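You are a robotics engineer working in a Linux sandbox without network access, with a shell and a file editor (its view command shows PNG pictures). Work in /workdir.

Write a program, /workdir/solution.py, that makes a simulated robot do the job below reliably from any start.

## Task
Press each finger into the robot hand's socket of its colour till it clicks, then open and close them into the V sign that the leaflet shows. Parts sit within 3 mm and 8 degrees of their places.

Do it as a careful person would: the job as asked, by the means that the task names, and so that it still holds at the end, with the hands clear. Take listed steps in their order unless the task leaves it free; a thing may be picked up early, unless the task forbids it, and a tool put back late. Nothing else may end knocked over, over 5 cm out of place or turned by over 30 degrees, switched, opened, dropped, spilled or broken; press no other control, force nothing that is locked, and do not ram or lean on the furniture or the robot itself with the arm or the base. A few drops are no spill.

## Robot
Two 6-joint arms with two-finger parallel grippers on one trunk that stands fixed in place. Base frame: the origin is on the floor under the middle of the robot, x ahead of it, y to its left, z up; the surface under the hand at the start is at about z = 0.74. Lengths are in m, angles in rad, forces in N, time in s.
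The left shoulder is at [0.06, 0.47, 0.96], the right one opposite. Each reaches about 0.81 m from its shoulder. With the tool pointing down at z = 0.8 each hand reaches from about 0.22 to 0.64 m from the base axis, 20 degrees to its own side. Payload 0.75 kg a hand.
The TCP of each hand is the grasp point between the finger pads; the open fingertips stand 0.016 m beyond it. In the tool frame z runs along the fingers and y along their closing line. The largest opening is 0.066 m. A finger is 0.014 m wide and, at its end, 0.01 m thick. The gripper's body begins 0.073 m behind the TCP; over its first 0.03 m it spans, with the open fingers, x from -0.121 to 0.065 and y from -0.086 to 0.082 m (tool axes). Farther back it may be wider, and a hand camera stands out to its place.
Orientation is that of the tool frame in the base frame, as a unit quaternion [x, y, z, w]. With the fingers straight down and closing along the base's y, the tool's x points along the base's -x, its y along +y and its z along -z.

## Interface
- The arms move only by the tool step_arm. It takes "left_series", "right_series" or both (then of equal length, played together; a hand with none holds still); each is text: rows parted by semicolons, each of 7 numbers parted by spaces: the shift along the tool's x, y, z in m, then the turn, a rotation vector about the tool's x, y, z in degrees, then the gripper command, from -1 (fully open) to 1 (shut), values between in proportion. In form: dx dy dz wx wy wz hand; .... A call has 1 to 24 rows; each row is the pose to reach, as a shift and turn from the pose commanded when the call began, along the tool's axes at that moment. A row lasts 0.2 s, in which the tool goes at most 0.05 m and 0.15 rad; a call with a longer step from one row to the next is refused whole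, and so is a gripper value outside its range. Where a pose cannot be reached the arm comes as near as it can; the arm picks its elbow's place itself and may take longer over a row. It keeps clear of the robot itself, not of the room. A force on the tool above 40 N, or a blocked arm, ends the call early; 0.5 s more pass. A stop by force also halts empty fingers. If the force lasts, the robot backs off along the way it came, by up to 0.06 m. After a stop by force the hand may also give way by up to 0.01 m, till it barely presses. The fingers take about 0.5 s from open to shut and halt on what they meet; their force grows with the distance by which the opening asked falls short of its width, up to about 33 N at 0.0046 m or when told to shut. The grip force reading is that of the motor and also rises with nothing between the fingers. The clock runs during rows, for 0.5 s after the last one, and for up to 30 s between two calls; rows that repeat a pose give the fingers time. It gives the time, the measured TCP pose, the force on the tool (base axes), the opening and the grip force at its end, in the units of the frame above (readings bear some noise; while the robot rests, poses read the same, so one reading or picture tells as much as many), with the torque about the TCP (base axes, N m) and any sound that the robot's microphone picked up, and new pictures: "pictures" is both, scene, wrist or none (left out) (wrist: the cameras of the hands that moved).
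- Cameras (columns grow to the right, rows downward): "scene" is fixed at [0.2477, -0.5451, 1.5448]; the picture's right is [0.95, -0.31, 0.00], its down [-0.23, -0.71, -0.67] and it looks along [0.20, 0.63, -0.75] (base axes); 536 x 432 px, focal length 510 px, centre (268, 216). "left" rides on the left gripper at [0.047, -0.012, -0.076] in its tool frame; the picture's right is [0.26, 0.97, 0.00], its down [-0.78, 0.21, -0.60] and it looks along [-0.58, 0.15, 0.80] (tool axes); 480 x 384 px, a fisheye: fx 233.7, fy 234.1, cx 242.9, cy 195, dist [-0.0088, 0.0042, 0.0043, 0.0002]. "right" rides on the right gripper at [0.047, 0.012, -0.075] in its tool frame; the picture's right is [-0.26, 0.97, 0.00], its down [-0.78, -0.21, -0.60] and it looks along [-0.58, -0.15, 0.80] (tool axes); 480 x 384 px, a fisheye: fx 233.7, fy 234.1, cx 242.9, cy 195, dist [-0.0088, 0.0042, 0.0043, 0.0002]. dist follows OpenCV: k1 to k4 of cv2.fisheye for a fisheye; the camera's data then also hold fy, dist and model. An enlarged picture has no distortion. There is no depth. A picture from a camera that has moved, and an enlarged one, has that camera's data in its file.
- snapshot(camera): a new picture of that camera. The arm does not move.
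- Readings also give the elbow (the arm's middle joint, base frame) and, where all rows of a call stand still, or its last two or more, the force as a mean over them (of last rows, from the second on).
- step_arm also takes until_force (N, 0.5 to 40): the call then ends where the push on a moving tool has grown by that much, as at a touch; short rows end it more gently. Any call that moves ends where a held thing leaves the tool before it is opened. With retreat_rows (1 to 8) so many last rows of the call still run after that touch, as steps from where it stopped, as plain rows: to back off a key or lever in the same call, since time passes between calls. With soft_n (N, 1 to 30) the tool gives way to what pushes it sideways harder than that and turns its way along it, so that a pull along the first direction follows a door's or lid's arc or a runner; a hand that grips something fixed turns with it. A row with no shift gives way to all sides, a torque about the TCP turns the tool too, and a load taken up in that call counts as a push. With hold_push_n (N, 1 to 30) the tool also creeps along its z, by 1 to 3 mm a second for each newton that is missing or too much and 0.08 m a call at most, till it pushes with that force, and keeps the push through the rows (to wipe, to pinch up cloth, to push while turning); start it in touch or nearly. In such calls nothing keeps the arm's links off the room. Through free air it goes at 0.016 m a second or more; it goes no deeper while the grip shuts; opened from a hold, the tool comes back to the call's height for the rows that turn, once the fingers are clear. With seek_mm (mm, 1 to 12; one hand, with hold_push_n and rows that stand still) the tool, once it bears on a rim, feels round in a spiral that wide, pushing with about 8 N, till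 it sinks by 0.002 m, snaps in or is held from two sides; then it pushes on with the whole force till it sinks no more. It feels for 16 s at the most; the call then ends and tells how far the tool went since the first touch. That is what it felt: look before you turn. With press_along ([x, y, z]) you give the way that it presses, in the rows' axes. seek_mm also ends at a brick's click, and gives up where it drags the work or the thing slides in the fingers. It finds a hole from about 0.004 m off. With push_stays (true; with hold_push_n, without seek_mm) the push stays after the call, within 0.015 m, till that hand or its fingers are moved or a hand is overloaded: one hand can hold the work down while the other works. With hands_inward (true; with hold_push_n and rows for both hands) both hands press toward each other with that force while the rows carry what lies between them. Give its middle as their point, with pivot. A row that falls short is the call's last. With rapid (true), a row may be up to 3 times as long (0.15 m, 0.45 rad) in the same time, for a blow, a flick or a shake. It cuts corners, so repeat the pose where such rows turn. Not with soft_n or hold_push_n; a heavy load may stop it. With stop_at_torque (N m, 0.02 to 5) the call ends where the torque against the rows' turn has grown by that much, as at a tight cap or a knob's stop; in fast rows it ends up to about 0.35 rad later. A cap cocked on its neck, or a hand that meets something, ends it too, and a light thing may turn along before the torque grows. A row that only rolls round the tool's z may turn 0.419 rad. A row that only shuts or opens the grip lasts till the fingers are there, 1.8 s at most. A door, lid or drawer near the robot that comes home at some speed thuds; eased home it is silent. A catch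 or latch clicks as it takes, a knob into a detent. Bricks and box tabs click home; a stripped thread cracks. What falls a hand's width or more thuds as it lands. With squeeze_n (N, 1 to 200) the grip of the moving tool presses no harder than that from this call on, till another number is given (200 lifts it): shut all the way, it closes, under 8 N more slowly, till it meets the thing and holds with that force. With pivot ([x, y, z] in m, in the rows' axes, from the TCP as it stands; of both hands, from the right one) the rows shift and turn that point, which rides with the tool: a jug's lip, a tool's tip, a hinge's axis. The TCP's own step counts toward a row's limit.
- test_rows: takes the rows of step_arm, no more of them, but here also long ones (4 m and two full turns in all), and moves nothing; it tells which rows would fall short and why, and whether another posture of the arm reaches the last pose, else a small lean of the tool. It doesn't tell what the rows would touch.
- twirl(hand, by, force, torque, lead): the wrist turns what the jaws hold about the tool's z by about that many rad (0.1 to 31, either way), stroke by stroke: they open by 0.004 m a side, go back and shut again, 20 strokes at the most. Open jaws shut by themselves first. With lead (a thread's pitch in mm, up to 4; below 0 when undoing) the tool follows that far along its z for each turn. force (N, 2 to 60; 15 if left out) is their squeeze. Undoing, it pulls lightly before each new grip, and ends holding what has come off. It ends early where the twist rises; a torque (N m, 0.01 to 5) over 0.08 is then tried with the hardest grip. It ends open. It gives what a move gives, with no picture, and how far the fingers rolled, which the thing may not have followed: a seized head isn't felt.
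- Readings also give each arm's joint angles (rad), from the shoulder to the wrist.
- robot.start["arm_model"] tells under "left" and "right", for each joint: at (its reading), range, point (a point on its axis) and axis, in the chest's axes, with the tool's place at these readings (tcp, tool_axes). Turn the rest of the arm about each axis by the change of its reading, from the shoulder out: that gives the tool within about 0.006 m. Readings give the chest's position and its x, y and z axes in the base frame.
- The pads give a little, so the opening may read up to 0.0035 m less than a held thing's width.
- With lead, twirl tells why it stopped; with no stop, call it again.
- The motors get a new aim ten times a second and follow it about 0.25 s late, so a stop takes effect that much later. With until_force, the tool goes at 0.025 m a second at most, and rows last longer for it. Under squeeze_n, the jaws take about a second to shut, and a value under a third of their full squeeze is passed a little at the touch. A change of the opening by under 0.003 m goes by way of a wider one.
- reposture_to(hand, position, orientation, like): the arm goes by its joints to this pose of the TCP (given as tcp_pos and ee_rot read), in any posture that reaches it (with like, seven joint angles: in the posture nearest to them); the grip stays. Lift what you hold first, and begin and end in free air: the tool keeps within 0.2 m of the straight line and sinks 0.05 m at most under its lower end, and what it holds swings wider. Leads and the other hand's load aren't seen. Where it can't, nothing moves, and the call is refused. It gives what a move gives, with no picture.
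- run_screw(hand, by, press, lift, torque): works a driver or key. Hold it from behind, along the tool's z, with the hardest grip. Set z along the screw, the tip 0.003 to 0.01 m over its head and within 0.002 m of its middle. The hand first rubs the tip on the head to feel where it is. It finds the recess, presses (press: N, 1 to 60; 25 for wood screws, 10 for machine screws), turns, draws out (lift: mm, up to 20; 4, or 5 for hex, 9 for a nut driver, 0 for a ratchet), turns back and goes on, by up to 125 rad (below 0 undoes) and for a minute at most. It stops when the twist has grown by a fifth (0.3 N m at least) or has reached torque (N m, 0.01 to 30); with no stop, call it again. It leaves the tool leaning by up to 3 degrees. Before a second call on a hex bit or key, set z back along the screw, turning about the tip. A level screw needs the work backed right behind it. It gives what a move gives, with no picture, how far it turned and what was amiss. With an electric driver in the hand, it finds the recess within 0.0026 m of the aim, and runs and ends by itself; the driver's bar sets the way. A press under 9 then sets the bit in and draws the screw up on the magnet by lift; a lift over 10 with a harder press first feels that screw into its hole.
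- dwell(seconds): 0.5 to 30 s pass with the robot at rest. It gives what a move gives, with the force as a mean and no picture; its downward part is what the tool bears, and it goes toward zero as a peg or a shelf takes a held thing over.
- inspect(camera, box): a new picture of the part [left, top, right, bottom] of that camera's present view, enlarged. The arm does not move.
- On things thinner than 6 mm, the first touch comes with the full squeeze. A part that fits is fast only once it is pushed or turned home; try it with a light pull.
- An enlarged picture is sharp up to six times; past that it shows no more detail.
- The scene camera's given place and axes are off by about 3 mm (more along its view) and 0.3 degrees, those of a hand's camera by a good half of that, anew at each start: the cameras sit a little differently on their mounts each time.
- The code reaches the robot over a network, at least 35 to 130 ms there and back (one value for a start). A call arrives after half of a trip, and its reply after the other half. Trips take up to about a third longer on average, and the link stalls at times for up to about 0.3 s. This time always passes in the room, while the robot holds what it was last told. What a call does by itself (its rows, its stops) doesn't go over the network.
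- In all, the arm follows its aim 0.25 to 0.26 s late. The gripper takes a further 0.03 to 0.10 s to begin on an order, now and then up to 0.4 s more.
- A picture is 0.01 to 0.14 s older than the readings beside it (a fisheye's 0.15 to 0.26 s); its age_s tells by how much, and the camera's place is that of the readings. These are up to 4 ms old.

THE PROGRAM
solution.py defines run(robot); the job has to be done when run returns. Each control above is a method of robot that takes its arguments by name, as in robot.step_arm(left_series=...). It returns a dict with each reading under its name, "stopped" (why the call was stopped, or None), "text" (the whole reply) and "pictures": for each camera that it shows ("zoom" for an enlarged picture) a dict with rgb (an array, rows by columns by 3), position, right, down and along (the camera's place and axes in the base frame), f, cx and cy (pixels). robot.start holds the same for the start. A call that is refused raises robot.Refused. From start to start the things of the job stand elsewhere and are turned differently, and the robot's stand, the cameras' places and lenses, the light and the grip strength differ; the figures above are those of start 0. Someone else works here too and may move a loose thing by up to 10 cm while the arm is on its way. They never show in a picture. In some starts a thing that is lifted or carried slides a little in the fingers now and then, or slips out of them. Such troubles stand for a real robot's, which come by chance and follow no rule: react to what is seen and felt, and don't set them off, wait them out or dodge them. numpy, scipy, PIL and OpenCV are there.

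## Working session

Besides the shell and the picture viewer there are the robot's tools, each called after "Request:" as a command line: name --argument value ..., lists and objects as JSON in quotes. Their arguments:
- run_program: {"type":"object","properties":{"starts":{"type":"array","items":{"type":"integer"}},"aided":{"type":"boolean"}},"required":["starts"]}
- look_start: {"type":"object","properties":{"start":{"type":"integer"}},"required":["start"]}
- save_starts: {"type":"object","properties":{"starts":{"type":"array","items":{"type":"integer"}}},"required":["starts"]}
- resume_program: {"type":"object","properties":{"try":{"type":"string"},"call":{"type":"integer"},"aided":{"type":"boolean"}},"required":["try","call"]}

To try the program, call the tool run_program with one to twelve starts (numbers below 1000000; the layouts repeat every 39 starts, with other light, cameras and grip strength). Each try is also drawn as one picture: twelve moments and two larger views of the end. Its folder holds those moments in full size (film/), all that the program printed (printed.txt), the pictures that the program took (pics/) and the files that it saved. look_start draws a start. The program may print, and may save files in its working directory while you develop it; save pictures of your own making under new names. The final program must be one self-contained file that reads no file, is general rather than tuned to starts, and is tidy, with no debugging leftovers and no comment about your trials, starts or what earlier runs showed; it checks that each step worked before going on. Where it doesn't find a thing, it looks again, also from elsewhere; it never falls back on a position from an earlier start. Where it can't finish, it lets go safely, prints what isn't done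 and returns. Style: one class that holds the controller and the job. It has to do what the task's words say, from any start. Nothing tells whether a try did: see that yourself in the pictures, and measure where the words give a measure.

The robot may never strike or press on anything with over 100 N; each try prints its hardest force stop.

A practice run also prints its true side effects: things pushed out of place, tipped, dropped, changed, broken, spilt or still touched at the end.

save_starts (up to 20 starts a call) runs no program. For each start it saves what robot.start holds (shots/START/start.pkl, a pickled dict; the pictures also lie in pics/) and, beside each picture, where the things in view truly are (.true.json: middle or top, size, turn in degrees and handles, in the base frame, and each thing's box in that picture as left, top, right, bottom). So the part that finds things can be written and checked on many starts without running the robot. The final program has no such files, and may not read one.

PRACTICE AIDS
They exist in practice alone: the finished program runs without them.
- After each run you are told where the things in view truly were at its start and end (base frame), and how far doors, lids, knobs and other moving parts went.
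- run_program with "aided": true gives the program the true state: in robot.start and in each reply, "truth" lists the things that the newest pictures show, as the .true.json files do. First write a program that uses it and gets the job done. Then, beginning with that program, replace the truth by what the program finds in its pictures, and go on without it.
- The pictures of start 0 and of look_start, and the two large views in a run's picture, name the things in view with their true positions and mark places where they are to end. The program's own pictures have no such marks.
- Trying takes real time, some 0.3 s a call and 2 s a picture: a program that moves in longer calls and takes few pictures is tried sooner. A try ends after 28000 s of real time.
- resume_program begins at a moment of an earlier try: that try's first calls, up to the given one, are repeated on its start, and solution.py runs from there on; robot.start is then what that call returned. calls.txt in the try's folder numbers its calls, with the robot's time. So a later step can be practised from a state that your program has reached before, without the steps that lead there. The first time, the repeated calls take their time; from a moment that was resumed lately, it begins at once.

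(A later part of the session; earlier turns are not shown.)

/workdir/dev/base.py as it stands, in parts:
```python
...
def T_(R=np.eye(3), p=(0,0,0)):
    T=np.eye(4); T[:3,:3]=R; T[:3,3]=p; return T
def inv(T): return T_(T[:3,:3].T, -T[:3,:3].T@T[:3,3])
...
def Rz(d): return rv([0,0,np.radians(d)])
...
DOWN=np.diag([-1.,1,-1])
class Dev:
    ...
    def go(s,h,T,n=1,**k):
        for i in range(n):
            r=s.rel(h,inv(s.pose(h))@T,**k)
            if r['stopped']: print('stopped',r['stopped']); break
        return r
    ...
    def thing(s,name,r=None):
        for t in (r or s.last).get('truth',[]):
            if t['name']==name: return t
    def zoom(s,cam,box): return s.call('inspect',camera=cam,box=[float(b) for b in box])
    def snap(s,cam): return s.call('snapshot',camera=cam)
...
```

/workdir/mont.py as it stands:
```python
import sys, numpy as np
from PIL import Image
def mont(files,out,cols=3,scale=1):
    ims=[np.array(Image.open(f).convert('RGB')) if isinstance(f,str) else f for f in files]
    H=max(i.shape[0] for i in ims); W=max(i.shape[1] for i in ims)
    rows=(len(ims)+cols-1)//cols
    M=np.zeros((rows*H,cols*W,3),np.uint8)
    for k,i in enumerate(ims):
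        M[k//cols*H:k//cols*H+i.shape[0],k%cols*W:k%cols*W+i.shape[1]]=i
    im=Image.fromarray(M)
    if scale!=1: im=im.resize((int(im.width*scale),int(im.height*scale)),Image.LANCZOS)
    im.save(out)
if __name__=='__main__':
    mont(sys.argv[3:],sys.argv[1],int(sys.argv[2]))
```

```bash
cd /workdir; cut -c1-260 runs/005_start21/printed.txt | head -100; ls runs/005_start21/pics/*.png | tr '\n' ' '; python3 mont.py tmp/m.png 4 $(ls runs/005_start21/pics/*.png | sed -n 4,15p)
```

```text
{'name': 'printed robot hand', 'centre': [0.436, 0.13, 0.818], 'size': [0.152, 0.136, 0.156], 'yaw': -96.0, 'tilt': 0, 'foot_top_z': [0.74, 0.896]}
(array([-3.2,  1.5,  2.5]), array([ 0.3438,  0.4584, -0.3438]))
 t=1.8 p [0.4168 0.1315 0.9825] F [-5.5, 5.9, -1.6] M [0.15, 0.09, -0.01] w 0.0661 ff 0.1 stop None 
(array([ 1.2, -1.1,  0.2]), array([-0.2292, -0.1146, -0.1146]))
 t=2.6 p [0.4212 0.1289 0.9802] F [-6.9, 6.1, -2.2] M [0.14, 0.11, -0.01] w 0.0661 ff 0.0 stop None 
(array([ 1.8, -1.3,  0.1]), array([-0.3438, -0.2292,  0.2292]))
 t=3.3 p [0.4218 0.1287 0.9801] F [0.2, -1.0, 1.5] M [0.09, 0.17, -0.01] w 0.0661 ff 0.1 stop None 
clock: 3.3
left_tcp_pos: [0.4218, 0.1287, 0.9801]
left_ee_rot: [-0.002, 1.0, -0.003, 0.002]
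left_force: [0.2, -1.0, 1.5]
left_moment: [0.09, 0.17, -0.01]
left_grip_width: 0.0661
left_finger_force: 0.1
left_joint angles: [0.756, 0.503, 0.0, 1.115, 0.002, 1.518, 0.757]
left_elbow: [0.2033, 0.332, 1.1944]
right_tcp_pos: [0.3353, -0.1138, 1.0366]
right_ee_rot: [0.001, 1.0, -0.004, -0.003]
right_force: [-1.3, -1.1, -0.7]
right_moment: [0.08, -0.07, -0.03]
right_grip_width: 0.066
right_finger_force: 0.1
right_joint angles: [0.913, 0.326, 0.0, 1.206, 0.0, 1.621, 0.913]
right_elbow: [0.1532, -0.3501, 1.2246]
left joints allow a turn about the tool's z of: [3.665, -2.269]
chest position: [0.0, 0.0, 0.96]
chest axes: [[1.0, 0.0, 0.0], [0.0, 1.0, 0.0], [0.0, 0.0, 1.0]]
['stopped', 'text', 'clock', 'left_tcp_pos', 'left_ee_rot', 'left_force', 'left_moment', 'left_grip_width', 'left_finger_force', 'left_joint angles', 'left_elbow', 'right_tcp_pos', 'right_ee_rot', 'right_force', 'right_moment', 'right_grip_width', 'right_finge
taken
1.64 times; it has an f, cx and cy of its own {'position': array([0.3749, 0.1156, 1.0551]), 'right': array([-0.2595,  0.9657, -0.004 ]), 'down': array([0.7726, 0.21  , 0.5992]), 'along': array([ 0.5795,  0.1525, -0.8006]), 'f': 384.2, 'cx': 247.0, 'cy': 282.2,
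5.77 times; it has an f, cx and cy of its own {'position': array([0.3749, 0.1156, 1.0551]), 'right': array([-0.2596,  0.9657, -0.004 ]), 'down': array([0.7726, 0.21  , 0.5992]), 'along': array([ 0.5795,  0.1525, -0.8006]), 'f': 1349.3, 'cx': 257.5, 'cy': 437.6
1.28 times; it has an f, cx and cy of its own {'position': array([0.3749, 0.1156, 1.0551]), 'right': array([-0.2596,  0.9657, -0.0039]), 'down': array([0.7726, 0.21  , 0.5992]), 'along': array([ 0.5795,  0.1525, -0.8006]), 'f': 298.8, 'cx': 640.5, 'cy': 640.5,
0 1 [-0.0984 -0.0986  0.301 ] [0. 0. 0.] [1.4, -1.8, 2.4]
0 1 [0.6044 0.6126 1.694 ] [-0.2296  0.1138 -0.1145] [3.5, -3.0, 2.0]
0 1 [0.9034 0.21   2.2978] [-0.1153  0.2288 -0.0001] [3.7, -3.8, 2.8]
0 1 [0.8948 0.3054 1.7018] [-0.2299  0.2285 -0.0002] [5.3, -3.1, 2.9]
0 1 [ 0.994  -0.2992  1.3048] [-0.1146 -0.0003 -0.0003] [5.4, -3.4, 2.2]
0 -1 [ 0.0994 -0.      0.1006] [0. 0. 0.] [1.7, -1.3, 1.1]
0 -1 [ 0.0006  0.0006 -0.1   ] [0. 0. 0.] [-1.5, 1.3, -1.3]
0 -1 [-0.0988 -0.1    -0.1012] [0. 0. 0.] [-3.5, 3.8, -2.7]
0 -1 [-0.6994  0.3988 -0.5018] [ 0.1149 -0.1142 -0.    ] [-4.5, 2.8, -3.3]
0 -1 [-0.6934 -0.2994 -1.204 ] [ 0.1149 -0.1142  0.    ] [-5.7, 4.0, -2.6]
0 -1 [-0.0996 -0.0002 -0.2002] [ 0.1149 -0.1142 -0.    ] [-4.7, 4.7, -3.0]
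0 -1 [-1.1958 -0.7072 -2.2   ] [ 0.1153 -0.2288 -0.1146] [-6.6, 5.6, -3.1]
1 1 [-0.402   0.1966 -0.0988] [ 0.1146  0.0005 -0.0002] [-3.8, 4.0, -0.7]
1 1 [-1.0088  1.092  -0.0004] [0. 0. 0.] [-2.3, 2.1, 0.3]
1 1 [-0.604  0.596  0.2  ] [-0.1144 -0.0002  0.1148] [0.1, -0.3, 0.5]
1 1 [-0.0008  0.4008  0.3992] [-0.0003  0.1146 -0.0001] [3.0, -3.7, 2.2]
1 1 [0.3942 1.908  2.7954] [-0.3448  0.3427 -0.    ] [3.9, -4.0, 1.7]
1 -1 [-0.001   0.0996  0.1004] [0. 0. 0.] [0.4, -1.4, -0.7]
1 -1 [0. 0. 0.] [ 0.0002  0.0002 -0.1146] [-1.2, 0.9, -0.5]
1 -1 [-0.0996 -0.0004 -0.1004] [ 0.0005 -0.1146 -0.0002] [-3.5, 2.6, -2.6]
1 -1 [-0.891 -0.802 -1.305] [ 0.2296 -0.1137 -0.    ] [-5.8, 5.4, -2.7]
1 -1 [-0.4936 -0.804  -2.3   ] [ 0.2301 -0.2283  0.1146] [-6.5, 5.7, -2.5]
1 -1 [ 0.399  -0.5016 -0.9996] [ 0.0003 -0.1146  0.0002] [-6.6, 6.2, -2.9]
1 -1 [ 0.2006 -1.6048 -1.4948] [ 0.1146  0.0003 -0.0003] [-7.4, 7.0, -2.4]
2 1 [ 0.0006 -0.2006 -0.0988] [0. 0. 0.] [-2.2, 3.1, 0.3]
2 1 [ 0.0012 -0.0994  0.1006] [0. 0. 0.] [-2.2, 2.7, 0.6]
2 1 [ 0.209  -0.3922  1.1011] [-0.1146 -0.0003  0.0003] [-3.7, 4.6, -0.1]
2 1 [-0.794  -0.6032  0.4072] [ 0.1149 -0.1142 -0.0001] [1.4, -0.8, 2.6]
2 1 [0.1024 0.0024 0.2992] [0. 0. 0.] [1.2, -1.2, 2.8]
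2 -1 [ 0.006  -0.1964  0.6012] [-0.0008  0.1142 -0.1149] [1.2, -1.0, 2.0]
2 -1 [ 0.1992  0.1016 -0.0018] [0. 0. 0.] [-5.6, 6.1, -1.8]
2 -1 [-0.0006 -0.0006 -0.1   ] [0.0003 0.0003 0.1146] [-4.1, 3.6, -1.0]
2 -1 [-0.0066 -0.0066 -1.1   ] [0. 0. 0.] [-6.1, 6.6, -2.0]
2 -1 [ 0.0988  0.1    -0.1012] [-0.1146 -0.0003  0.0003] [-4.7, 4.5, -1.6]
2 -1 [ 0.3982  0.3024 -0.0036] [-0.1153  0.114  -0.1145] [-5.6, 4.6, -2.5]
2 -1 [-0.004  -0.1024 -1.1998] [0. 0. 0.] [-5.8, 6.1, -2.9]
(array([-5.7, -0.8,  1.2]), array([-0.2292,  0.1146, -0.2292]))
 t=35.7 p [ 0.4343 -0.1108  0.9212] F [-7.7, -6.6, -1.0] M [-0.11, 0.11, 0.0] w 0.066 ff 0.0 stop None 
(array([1.9, 0.8, 0.4]), array([0.3438, 0.    , 0.3438]))
 t=36.5 p [ 0.4419 -0.1092  0.9204] F [-8.5, -7.5, -2.1] M [0.11, -0.15, -0.02] w 0.066 ff 0.0 stop None 
(array([2. , 0.9, 0.5]), array([0.2292, 0.2292, 0.    ]))
 t=37.2 p [ 0.442  -0.1091  0.9205] F [-8.6, -8.6, -3.0] M [0.18, -0.09, 0.01] w 0.066 ff 0.1 stop None 
 t=38.4 p [ 0.4433 -0.1083  0.9204] F [3.6, 2.6, 2.4] M [-0.06, 0.12, 0.01] w 0.0329 ff 0.0 stop None 
 t=39.4 p [ 0.4432 -0.1084  0.9203] F [-3.5, -3.5, 0.9] M [0.18, -0.06, 0.0] w 0.0169 ff 0.0 stop None 
 t=40.2 p [ 0.4428 -0.109   0.9203] F [-4.6, -3.6, -0.2] M [0.18, -0.11, -0.01] w 0.0 ff 21.4 stop None 
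 t=42.2 p [ 0.4435 -0.1091  0.9193] F [2.9, 2.7, -0.2] M [-0.06, 0.02, 0.01] w 0.0661 ff 0.1 stop None 
 t=49.5 p [0.4336 0.2345 0.8557] F [-6.2, 4.2, 0.8] M [-0.09, -0.11, 0.0] w 0.0 ff 21.7 stop None 
{'name': 'printed robot hand', 'centre': [0.436, 0.13, 0.818], 'size': [0.152, 0.136, 0.156], 'yaw': -96.0, 'tilt': 0, 'foot_top_z': [0.74, 0.896]}
 t=50.5 p [0.4337 0.2273 0.8548] F [-5.0, 3.9, 0.2] M [-0.13, -0.13, 0.0] w 0.0 ff 21.7 stop None 
{'name': 'printed robot hand', 'centre': [0.436, 0.13, 0.818], 'size': [0.152, 0.136, 0.156], 'yaw': -96.0, 'tilt': 0, 'foot_top_z': [0.74, 0.896]}
 t=51.5 p [0.434  0.2194 0.8546] F [-6.3, 4.0, 0.0] M [-0.11, -0.14, -0.02] w 0.0 ff 21.3 stop None 
{'name': 'printed robot hand', 'centre': [0.436, 0.13, 0.818], 'size': [0.152, 0.136, 0.156], 'yaw': -96.0, 'tilt': 0, 'foot_top_z': [0.74, 0.896]}
 t=52.5 p [0.4347 0.2108 0.854 ] F [-6.0, 4.3, 0.7] M [-0.18, -0.13, -0.01] w 0.0 ff 21.2 stop None 
{'name': 'printed robot hand', 'centre': [0.436, 0.13, 0.818], 'size': [0.152, 0.136, 0.156], 'yaw': -96.0, 'tilt': 0, 'foot_top_z': [0.74, 0.896]}
 t=53.4 p [0.4351 0.2056 0.854 ] F [-6.3, 5.6, 0.4] M [-0.2, -0.14, -0.07] w 0.0 ff 21.8 stop None 
{'name': 'printed robot hand', 'centre': [0.436, 0.13, 0.818], 'size': [0.152, 0.136, 0.156], 'yaw': -96.0, 'tilt': 0, 'foot_top_z': [0.74, 0.896]}
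 t=54.4 p [0.4373 0.2052 0.8542] F [-11.5, 14.6, 2.8] M [-0.66, -0.29, -0.18] w 0.0 ff 21.2 stop None 
{'name': 'printed robot hand', 'centre': [0.437, 0.13, 0.818], 'size': [0.152, 0.136, 0.156], 'yaw': -97.0, 'tilt': 0, 'foot_top_z': [0.74, 0.897]}
 t=55.4 p [0.4406 0.2017 0.8562] F [-10.0, 17.4, 6.3] M [-0.69, -0.2, -0.19] w 0.0 ff 21.3 stop None 
{'name': 'printed robot hand', 'centre': [0.439, 0.128, 0.82], 'size': [0.152, 0.136, 0.156], 'yaw': -98.0, 'tilt': 1, 'foot_top_z': [0.74, 0.899]}
 t=56.4 p [0.4424 0.1946 0.86  ] F [-8.9, 19.2, 9.4] M [-0.75, -0.02, -0.12] w 0.0 ff 21.6 stop None 
{'name': 'printed robot hand', 'centre': [0.44, 0.123, 0.822], 'size': [0.152, 0.136, 0.156], 'yaw': -99.0, 'tilt': 4, 'foot_top_z': [0.739, 0.905]}
 t=57.4 p [0.4431 0.1873 0.8562] F [-4.7, 15.9, 4.2] M [-0.41, 0.04, -0.11] w 0.0 ff 21.0 stop None 
{'name': 'printed robot hand', 'centre': [0.441, 0.113, 0.82], 'size': [0.152, 0.136, 0.156], 'yaw': -99.0, 'tilt': 2, 'foot_top_z': [0.74, 0.9]}
 t=58.5 p [0.4432 0.1807 0.8591] F [-8.5, 20.6, 9.3] M [-0.77, -0.13, -0.2] w 0.0 ff 21.1 stop None 
{'name': 'printed robot hand', 'centre': [0.441, 0.109, 0.821], 'size': [0.152, 0.136, 0.156], 'yaw': -99.0, 'tilt': 3, 'foot_top_z': [0.739, 0.903]}
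runs/005_start21/pics/000_left.png runs/005_start21/pics/000_right.png runs/005_start21/pics/000_scene.png runs/005_start21/pics/004_left.png runs/005_start21/pics/005_zoom.png runs/005_start21/pics/006_zoom.png runs/005_start21/pics/007_zoom.png runs/005_start21/pics/054_right.png runs/005_start21/pics/055_zoom.png runs/005_start21/pics/056_scene.png runs/005_start21/pics/057_right.png runs/005_start21/pics/058_right.png runs/005_start21/pics/059_right.png runs/005_start21/pics/060_right.png runs/005_start21/pics/073_scene.png runs/005_start21/pics/074_scene.png runs/005_start21/pics/075_scene.png runs/005_start21/pics/076_scene.png runs/005_start21/pics/077_scene.png 
```

View /workdir/tmp/m.png

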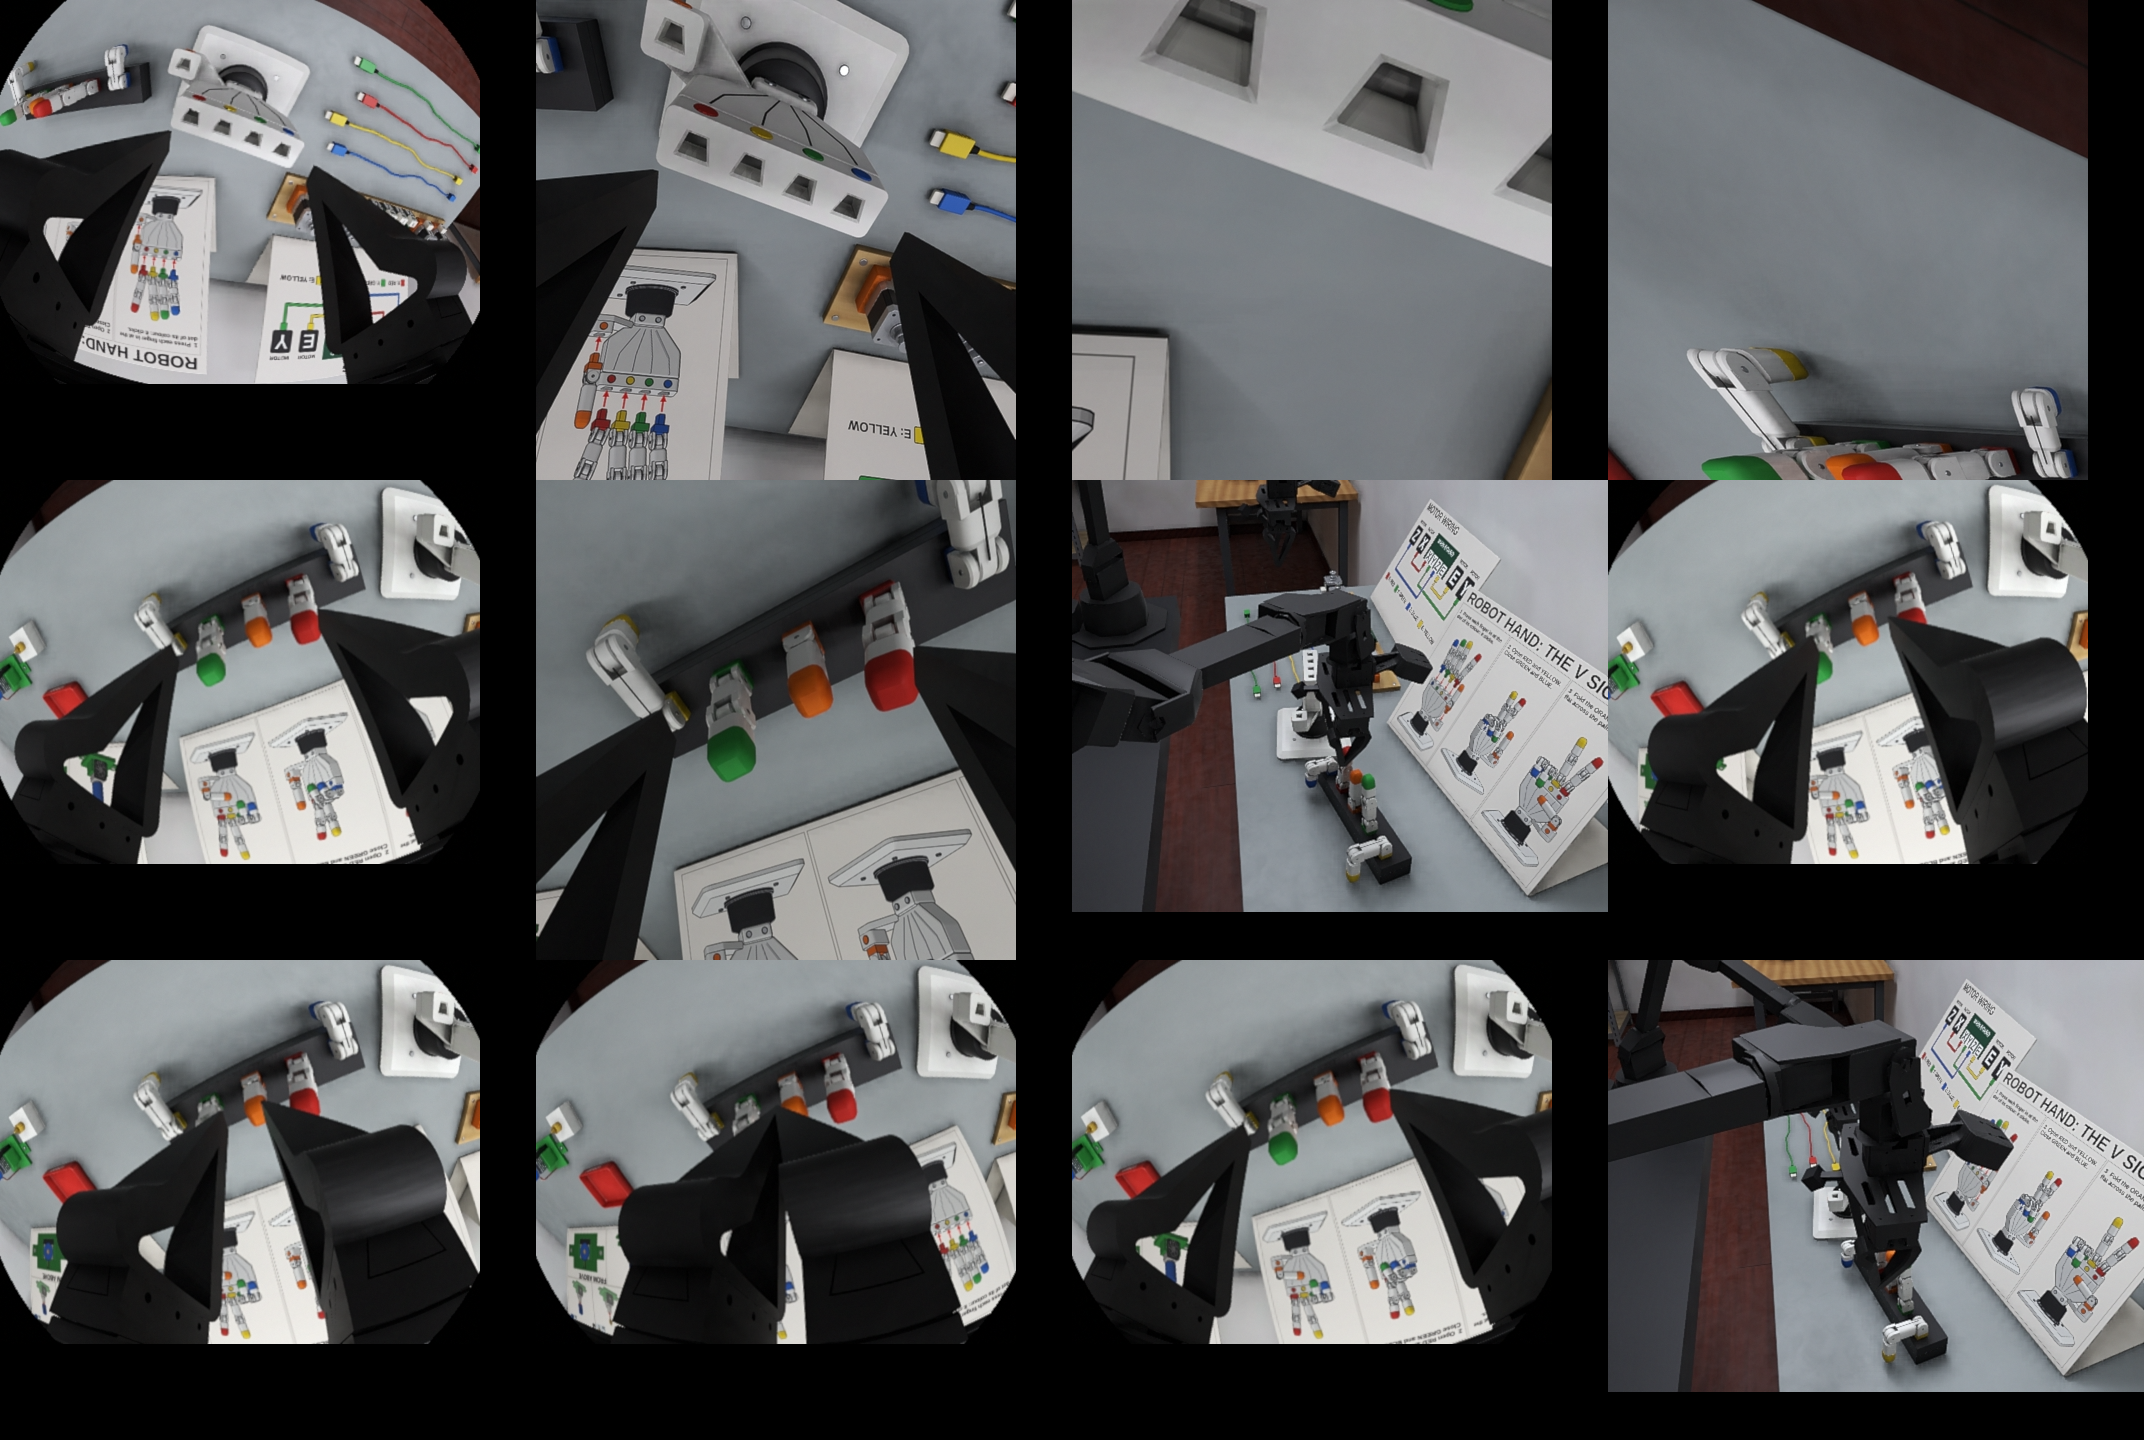

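```bash
cd /workdir; cat > dev/tools.py <<'E'
import sys; sys.path.insert(0,'/workdir/dev'); sys.path.insert(0,'/workdir')
from base import *
from PIL import Image
from mont import mont
import glob
def loadpic(png):
    p=json.load(open(png[:-4]+'.json')); p={k:(np.array(v) if isinstance(v,list) else v) for k,v in p.items()}
    p['rgb']=np.array(Image.open(png).convert('RGB')); return p
def camT(p):
    R=np.stack([p['right'],p['down'],p['along']],1); u,_,vt=np.linalg.svd(R); return T_(u@vt,p['position'])
def projc(p,X):
    if p.get('model')=='fisheye':
        r=np.hypot(X[...,0],X[...,1])+1e-12; th=np.arctan2(r,X[...,2]); k=p['dist']
        td=th*(1+k[0]*th**2+k[1]*th**4+k[2]*th**6+k[3]*th**8)
        return np.stack([p['f']*td*X[...,0]/r+p['cx'],p['fy']*td*X[...,1]/r+p['cy']],-1)
    return np.stack([p['f']*X[...,0]/X[...,2]+p['cx'],p['f']*X[...,1]/X[...,2]+p['cy']],-1)
def xf(T,X): return np.asarray(X)@T[:3,:3].T+T[:3,3]
def rect(p,C_O,o,a,b,ra,rb,ppm=8,grid=5,gain=1):
    """plane o + s*a + t*b (mm, object frame); t up"""
    s=np.arange(ra[0],ra[1],1/ppm); t=np.arange(rb[1],rb[0],-1/ppm)
    S,Tt=np.meshgrid(s,t); X=(np.array(o)+S[...,None]*np.array(a)+Tt[...,None]*np.array(b))/1000
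    uv=projc(p,xf(C_O,X)).astype('f4')-0.5
    im=cv2.remap(p['rgb'],uv[...,0],uv[...,1],cv2.INTER_CUBIC)
    if gain!=1: im=np.clip(255*(im/255.)**(1/gain),0,255).astype('u1')
    ov=im.copy()
    for g in range(int(np.ceil(ra[0]/grid))*grid,int(ra[1]),grid):
        x=int(round((g-ra[0])*ppm)); cv2.line(ov,(x,0),(x,im.shape[0]),(0,255,255),1)
    for g in range(int(np.ceil(rb[0]/grid))*grid,int(rb[1]),grid):
        y=int(round((rb[1]-g)*ppm)); cv2.line(ov,(0,y),(im.shape[1],y),(0,255,255),1)
    im=cv2.addWeighted(ov,0.3,im,0.7,0)
    for g in range(int(np.ceil(ra[0]/grid/2))*grid*2,int(ra[1]),grid*2): cv2.putText(im,str(g),(int((g-ra[0])*ppm)+1,10),0,0.4,(255,0,255),1)
    for g in range(int(np.ceil(rb[0]/grid/2))*grid*2,int(rb[1]),grid*2): cv2.putText(im,str(g),(0,int((rb[1]-g)*ppm)-1),0,0.4,(255,0,255),1)
    return im
def save(im,f='/workdir/tmp/m.png'): Image.fromarray(im).save(f)
E
cat > solution.py <<'E'
import sys; sys.path.insert(0,'/workdir/dev')
from tools import *
def run(robot):
    d=Dev(robot)
    try: exp(d)
    finally: d.save()
def zs(d,P,size):
    p=d.r.start['pictures']['scene']; c=xf(inv(camT(p)),P); u,v=projc(p,c); h=size/2*p['f']/c[2]
    W,H=536,432
    u=np.clip(u,h*W/H,W-h*W/H); v=np.clip(v,h,H-h)
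    return d.zoom('scene',[u-h*W/H,v-h,u+h*W/H,v+h])
def exp(d):
    H=d.thing('printed robot hand'); F=[d.thing('printed '+n) for n in ['little finger','index finger','thumb','ring finger','long finger']]
    print(H,F)
    d.go('left',T_(Rz(0)@DOWN,[0.35,0.45,1.10]))
    d.go('right',T_(Rz(0)@DOWN,[0.35,-0.5,1.10]))
    d.snap('scene')
    c=np.array(H['centre'])
    zs(d,c,0.22); zs(d,c+[0,0,0.05],0.11); zs(d,c+[0,0,-0.03],0.12)
    for f in F:
        if f: zs(d,np.array(f['centre'])+[-0.01,0,0.035],0.11)
    if F[2]: zs(d,np.array(F[2]['centre']),0.24)
E
```

```text
(no output)
```

Request:
run_program --starts '[24,7,20]' --aided true

```text
start 24: the program ran to its end; ended at 6 s after 12 calls; force stops 0; side effects: none; picture: runs/006_start24/film.png
truly, at the start (base frame, m): printed robot hand middle [0.359, 0.1, 0.818], turned 84.0 degrees; printed index finger middle [0.403, -0.072, 0.78], turned -114.0 degrees; printed long finger middle [0.348, -0.198, 0.78], turned -114.0 degrees; printed ring finger middle [0.367, -0.156, 0.78], turned -114.0 degrees; printed little finger middle [0.421, -0.029, 0.78], turned -114.0 degrees; printed thumb middle [0.385, -0.114, 0.78], turned -114.0 degrees; ring finger tip middle [0.369, -0.149, 0.852], turned to 0.0 degrees (shut 0.0, open 95.0); index finger tip middle [0.399, -0.083, 0.85], turned to 0.0 degrees (shut 0.0, open 95.0); ring finger link middle [0.368, -0.154, 0.814], turned to 0.0 degrees (shut 0.0, open 95.0); thumb tip middle [0.385, -0.114, 0.82], turned to 0.0 degrees (shut 0.0, open 95.0); long finger link middle [0.326, -0.188, 0.795], turned to 85.0 degrees (shut 0.0, open 95.0); index finger link middle [0.402, -0.075, 0.814], turned to 0.0 degrees (shut 0.0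, open 95.0); long finger tip middle [0.303, -0.18, 0.777], turned to 85.0 degrees (shut 0.0, open 95.0); finger holder middle [0.392, -0.117, 0.758], turned -114.0 degrees; little finger link middle [0.405, -0.022, 0.795], turned to 85.0 degrees (shut 0.0, open 95.0); little finger tip middle [0.387, -0.016, 0.782], turned to 85.0 degrees (shut 0.0, open 95.0)
truly, at the end (base frame, m): printed robot hand middle [0.359, 0.1, 0.818], turned 84.0 degrees; printed index finger middle [0.403, -0.072, 0.78], turned -114.0 degrees; printed long finger middle [0.348, -0.198, 0.78], turned -114.0 degrees; printed ring finger middle [0.367, -0.156, 0.78], turned -114.0 degrees; printed little finger middle [0.421, -0.029, 0.78], turned -114.0 degrees; printed thumb middle [0.385, -0.114, 0.78], turned -114.0 degrees; heater cover middle [0.356, -0.53, 0.818], turned -90.0 degrees; new nozzle middle [0.316, -0.405, 0.766], turned 90.0 degrees; nozzle block middle [0.316, -0.405, 0.753], turned -90.0 degrees; blue plug middle [0.376, 0.353, 0.746], turned -180.0 degrees; red plug middle [0.286, 0.363, 0.746], turned -180.0 degrees; yellow plug middle [0.331, 0.328, 0.746], turned -180.0 degrees; scrap tray middle [0.456, -0.405, 0.751], turned -90.0 degrees; green plug middle [0.241, 0.336, 0.746], turned -180.0 degrees; leaflet middle [0.665, -0.53, 0.873], turned -90.0 degrees; ring finger tip middle [0.369, -0.149, 0.852], turned to 0.0 degrees (shut 0.0, open 95.0)
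truly, parts that move: ring finger tip turns from 0 (shut) to 95 (open) degrees: 0 at the start, 0 to 0 on the way, 0 at the end; index finger tip turns from 0 (shut) to 95 (open) degrees: 0 at the start, 0 to 0 on the way, 0 at the end; ring finger link turns from 0 (shut) to 95 (open) degrees: 0 at the start, 0 to 0 on the way, 0 at the end; thumb tip turns from 0 (shut) to 95 (open) degrees: 0 at the start, 0 to 0 on the way, 0 at the end; long finger link turns from 0 (shut) to 95 (open) degrees: 85 at the start, 85 to 85 on the way, 85 at the end; index finger link turns from 0 (shut) to 95 (open) degrees: 0 at the start, 0 to 0 on the way, 0 at the end; long finger tip turns from 0 (shut) to 95 (open) degrees: 85 at the start, 85 to 85 on the way, 85 at the end; little finger link turns from 0 (shut) to 95 (open) degrees: 85 at the start, 85 to 85 on the way, 85 at the end
{'name': 'printed robot hand', 'centre': [0.359, 0.1, 0.818], 'size': [0.152, 0.136, 0.156], 'yaw': 84.0, 'tilt': 0, 'foot_top_z': [0.74, 0.896]} [{'name': 'printed little finger', 'centre': [0.421, -0.029, 0.78], 'size': [0.019, 0.018, 0.036], 'yaw': -114.0, 'tilt': 3, 'foot_top_z': [0.762, 0.799]}, {'name': 'printed index finger', 'centre': [0.403, -0.072, 0.78], 'size': [0.019, 0.018, 0.036], 'yaw': -114.0, 'tilt': 0, 'foot_top_z': [0.762, 0.798]}, {'name': 'printed thumb', 'centre': [0.385, -0.114, 0.78], 'size': [0.018, 0.019, 0.036], 'yaw': -114.0, 'tilt': 0, 'foot_top_z': [0.762, 0.798]}, {'name': 'printed ring finger', 'centre': [0.367, -0.156, 0.78], 'size': [0.019, 0.018, 0.036], 'yaw': -114.0, 'tilt': 0, 'foot_top_z': [0.762, 0.798]}, {'name': 'printed long finger', 'centre': [0.348, -0.198, 0.78], 'size': [0.019, 0.018, 0.036], 'yaw': -114.0, 'tilt': 3, 'foot_top_z': [0.762, 0.799]}]

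start 7: the program ran to its end; ended at 6 s after 12 calls; force stops 0; side effects: none; picture: runs/006_start7/film.png
truly, at the start (base frame, m): printed robot hand middle [0.39, 0.074, 0.818], turned -147.0 degrees; printed index finger middle [0.364, -0.146, 0.78], turned -86.0 degrees; printed long finger middle [0.374, -0.284, 0.78], turned -86.0 degrees; printed ring finger middle [0.371, -0.238, 0.78], turned -86.0 degrees; printed little finger middle [0.361, -0.1, 0.78], turned -86.0 degrees; printed thumb middle [0.368, -0.192, 0.78], turned -86.0 degrees; ring finger tip middle [0.37, -0.231, 0.852], turned to 0.0 degrees (shut 0.0, open 95.0); index finger tip middle [0.365, -0.158, 0.85], turned to 0.0 degrees (shut 0.0, open 95.0); thumb tip middle [0.368, -0.192, 0.82], turned to 0.0 degrees (shut 0.0, open 95.0); ring finger link middle [0.371, -0.235, 0.814], turned to 0.0 degrees (shut 0.0, open 95.0); index finger link middle [0.365, -0.15, 0.814], turned to 0.0 degrees (shut 0.0, open 95.0); long finger link middle [0.351, -0.285, 0.795], turned to 85.0 degrees (shut 0.0, open 95.0); long finger tip middle [0.326, -0.289, 0.777], turned to 85.0 degrees (shut 0.0, open 95.0); little finger link middle [0.343, -0.101, 0.795], turned to 85.0 degrees (shut 0.0, open 95.0); finger holder middle [0.376, -0.191, 0.758], turned -86.0 degrees; little finger tip middle [0.324, -0.104, 0.782], turned to 85.0 degrees (shut 0.0, open 95.0)
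truly, at the end (base frame, m): printed robot hand middle [0.39, 0.074, 0.818], turned -147.0 degrees; printed index finger middle [0.364, -0.146, 0.78], turned -86.0 degrees; printed long finger middle [0.374, -0.284, 0.78], turned -86.0 degrees; printed ring finger middle [0.371, -0.238, 0.78], turned -86.0 degrees; printed little finger middle [0.361, -0.1, 0.78], turned -86.0 degrees; printed thumb middle [0.368, -0.192, 0.78], turned -86.0 degrees; heater cover middle [0.356, -0.58, 0.818], turned -90.0 degrees; new nozzle middle [0.316, -0.455, 0.766], turned 90.0 degrees; nozzle block middle [0.316, -0.455, 0.753], turned -90.0 degrees; ring finger tip middle [0.37, -0.231, 0.852], turned to 0.0 degrees (shut 0.0, open 95.0); scrap tray middle [0.456, -0.455, 0.751], turned -90.0 degrees; long finger link middle [0.351, -0.285, 0.795], turned to 85.0 degrees (shut 0.0, open 95.0); blue plug middle [0.376, 0.302, 0.746], turned 180.0 degrees; red plug middle [0.286, 0.312, 0.746], turned 180.0 degrees; long finger tip middle [0.326, -0.289, 0.777], turned to 85.0 degrees (shut 0.0, open 95.0); ring finger link middle [0.371, -0.235, 0.814], turned to 0.0 degrees (shut 0.0, open 95.0)
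truly, parts that move: ring finger tip turns from 0 (shut) to 95 (open) degrees: 0 at the start, 0 to 0 on the way, 0 at the end; index finger tip turns from 0 (shut) to 95 (open) degrees: 0 at the start, 0 to 0 on the way, 0 at the end; thumb tip turns from 0 (shut) to 95 (open) degrees: 0 at the start, 0 to 0 on the way, 0 at the end; ring finger link turns from 0 (shut) to 95 (open) degrees: 0 at the start, 0 to 0 on the way, 0 at the end; index finger link turns from 0 (shut) to 95 (open) degrees: 0 at the start, 0 to 0 on the way, 0 at the end; long finger link turns from 0 (shut) to 95 (open) degrees: 85 at the start, 85 to 85 on the way, 85 at the end; long finger tip turns from 0 (shut) to 95 (open) degrees: 85 at the start, 85 to 85 on the way, 85 at the end; little finger link turns from 0 (shut) to 95 (open) degrees: 85 at the start, 85 to 85 on the way, 85 at the end
{'name': 'printed robot hand', 'centre': [0.39, 0.074, 0.818], 'size': [0.152, 0.136, 0.156], 'yaw': -147.0, 'tilt': 0, 'foot_top_z': [0.74, 0.896]} [{'name': 'printed little finger', 'centre': [0.361, -0.1, 0.78], 'size': [0.019, 0.018, 0.036], 'yaw': -86.0, 'tilt': 3, 'foot_top_z': [0.762, 0.799]}, {'name': 'printed index finger', 'centre': [0.364, -0.146, 0.78], 'size': [0.019, 0.018, 0.036], 'yaw': -86.0, 'tilt': 0, 'foot_top_z': [0.762, 0.798]}, {'name': 'printed thumb', 'centre': [0.368, -0.192, 0.78], 'size': [0.018, 0.019, 0.036], 'yaw': -86.0, 'tilt': 0, 'foot_top_z': [0.762, 0.798]}, {'name': 'printed ring finger', 'centre': [0.371, -0.238, 0.78], 'size': [0.019, 0.018, 0.036], 'yaw': -86.0, 'tilt': 0, 'foot_top_z': [0.762, 0.798]}, {'name': 'printed long finger', 'centre': [0.374, -0.284, 0.78], 'size': [0.019, 0.018, 0.036], 'yaw': -86.0, 'tilt': 3, 'foot_top_z': [0.762, 0.799]}]

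start 20: the program ran to its end; ended at 7 s after 12 calls; force stops 0; side effects: none; picture: runs/006_start20/film.png
truly, at the start (base frame, m): printed robot hand middle [0.4, 0.079, 0.818], turned -19.0 degrees; printed index finger middle [0.324, -0.137, 0.78], turned -66.0 degrees; printed long finger middle [0.379, -0.263, 0.78], turned -66.0 degrees; printed ring finger middle [0.361, -0.221, 0.78], turned -66.0 degrees; printed little finger middle [0.305, -0.095, 0.78], turned -66.0 degrees; printed thumb middle [0.343, -0.179, 0.78], turned -66.0 degrees; ring finger tip middle [0.358, -0.214, 0.852], turned to 0.0 degrees (shut 0.0, open 95.0); ring finger link middle [0.36, -0.218, 0.814], turned to 0.0 degrees (shut 0.0, open 95.0); index finger tip middle [0.329, -0.147, 0.85], turned to 0.0 degrees (shut 0.0, open 95.0); long finger link middle [0.358, -0.272, 0.795], turned to 85.0 degrees (shut 0.0, open 95.0); thumb tip middle [0.343, -0.179, 0.82], turned to 0.0 degrees (shut 0.0, open 95.0); long finger tip middle [0.336, -0.284, 0.777], turned to 85.0 degrees (shut 0.0, open 95.0); index finger link middle [0.326, -0.14, 0.814], turned to 0.0 degrees (shut 0.0, open 95.0); finger holder middle [0.35, -0.175, 0.758], turned -66.0 degrees; little finger link middle [0.289, -0.102, 0.795], turned to 85.0 degrees (shut 0.0, open 95.0); green plug middle [0.291, 0.235, 0.746], turned 180.0 degrees
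truly, at the end (base frame, m): printed robot hand middle [0.4, 0.079, 0.818], turned -19.0 degrees; printed index finger middle [0.324, -0.137, 0.78], turned -66.0 degrees; printed long finger middle [0.379, -0.263, 0.78], turned -66.0 degrees; printed ring finger middle [0.361, -0.221, 0.78], turned -66.0 degrees; printed little finger middle [0.305, -0.095, 0.78], turned -66.0 degrees; printed thumb middle [0.343, -0.179, 0.78], turned -66.0 degrees; heater cover middle [0.406, -0.63, 0.818], turned -90.0 degrees; new nozzle middle [0.366, -0.505, 0.766], turned 90.0 degrees; nozzle block middle [0.366, -0.505, 0.753], turned -90.0 degrees; ring finger tip middle [0.358, -0.214, 0.852], turned to 0.0 degrees (shut 0.0, open 95.0); long finger link middle [0.358, -0.272, 0.795], turned to 85.0 degrees (shut 0.0, open 95.0); scrap tray middle [0.506, -0.505, 0.751], turned -90.0 degrees; long finger tip middle [0.336, -0.284, 0.777], turned to 85.0 degrees (shut 0.0, open 95.0); red plug middle [0.336, 0.262, 0.746], turned 180.0 degrees; ring finger link middle [0.36, -0.218, 0.814], turned to 0.0 degrees (shut 0.0, open 95.0); blue plug middle [0.426, 0.252, 0.746], turned 180.0 degrees
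truly, parts that move: ring finger tip turns from 0 (shut) to 95 (open) degrees: 0 at the start, 0 to 0 on the way, 0 at the end; ring finger link turns from 0 (shut) to 95 (open) degrees: 0 at the start, 0 to 0 on the way, 0 at the end; index finger tip turns from 0 (shut) to 95 (open) degrees: 0 at the start, 0 to 0 on the way, 0 at the end; long finger link turns from 0 (shut) to 95 (open) degrees: 85 at the start, 85 to 85 on the way, 85 at the end; thumb tip turns from 0 (shut) to 95 (open) degrees: 0 at the start, 0 to 0 on the way, 0 at the end; long finger tip turns from 0 (shut) to 95 (open) degrees: 85 at the start, 85 to 85 on the way, 85 at the end; index finger link turns from 0 (shut) to 95 (open) degrees: 0 at the start, 0 to 0 on the way, 0 at the end; little finger link turns from 0 (shut) to 95 (open) degrees: 85 at the start, 85 to 85 on the way, 85 at the end
{'name': 'printed robot hand', 'centre': [0.4, 0.079, 0.818], 'size': [0.152, 0.136, 0.156], 'yaw': -19.0, 'tilt': 0, 'foot_top_z': [0.74, 0.896]} [{'name': 'printed little finger', 'centre': [0.305, -0.095, 0.78], 'size': [0.019, 0.018, 0.036], 'yaw': -66.0, 'tilt': 3, 'foot_top_z': [0.762, 0.799]}, {'name': 'printed index finger', 'centre': [0.324, -0.137, 0.78], 'size': [0.019, 0.018, 0.036], 'yaw': -66.0, 'tilt': 0, 'foot_top_z': [0.762, 0.798]}, {'name': 'printed thumb', 'centre': [0.343, -0.179, 0.78], 'size': [0.018, 0.019, 0.036], 'yaw': -66.0, 'tilt': 0, 'foot_top_z': [0.762, 0.798]}, {'name': 'printed ring finger', 'centre': [0.361, -0.221, 0.78], 'size': [0.019, 0.018, 0.036], 'yaw': -66.0, 'tilt': 0, 'foot_top_z': [0.762, 0.798]}, {'name': 'printed long finger', 'centre': [0.379, -0.263, 0.78], 'size': [0.019, 0.018, 0.036], 'yaw': -66.0, 'tilt': 3, 'foot_top_z': [0.762, 0.799]}]
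```

```bash
cd /workdir; python3 mont.py tmp/m.png 4 $(ls runs/006_start24/pics/*zoom.png | sed -n '1,4p') $(ls runs/006_start7/pics/*zoom.png | sed -n '1,2p;5,6p') $(ls runs/006_start20/pics/*zoom.png | sed -n '2,3p;7,8p'); python3 - <<'E'
import json,glob
seen={}
for s in range(39):
    for c in ['scene','left','right']:
        for t in json.load(open(f'/workdir/shots/{s}/pics/000_{c}.true.json'))['things']:
            if 'size' in t: seen.setdefault((t['name'],tuple(t['size'])),[]).append((s,t['centre'][:2],t['yaw']))
for k,v in seen.items(): print(k,len(v), v[:30] if 'leaf' in k[0] else '')
E
```

```text
('printed robot hand', (0.152, 0.136, 0.156)) 117 
('printed index finger', (0.019, 0.018, 0.036)) 117 
('printed long finger', (0.019, 0.018, 0.036)) 117 
('printed ring finger', (0.019, 0.018, 0.036)) 117 
('printed little finger', (0.019, 0.018, 0.036)) 117 
('printed thumb', (0.018, 0.019, 0.036)) 117 
('yellow plug', (0.015, 0.013, 0.041)) 36 
('green plug', (0.015, 0.013, 0.041)) 24 
('red plug', (0.015, 0.013, 0.041)) 15 
('new nozzle', (0.016, 0.016, 0.041)) 6 
('finger holder', (0.23, 0.05, 0.036)) 84 
('blue plug', (0.015, 0.013, 0.041)) 15 
('heater cover', (0.032, 0.034, 0.04)) 3 
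```

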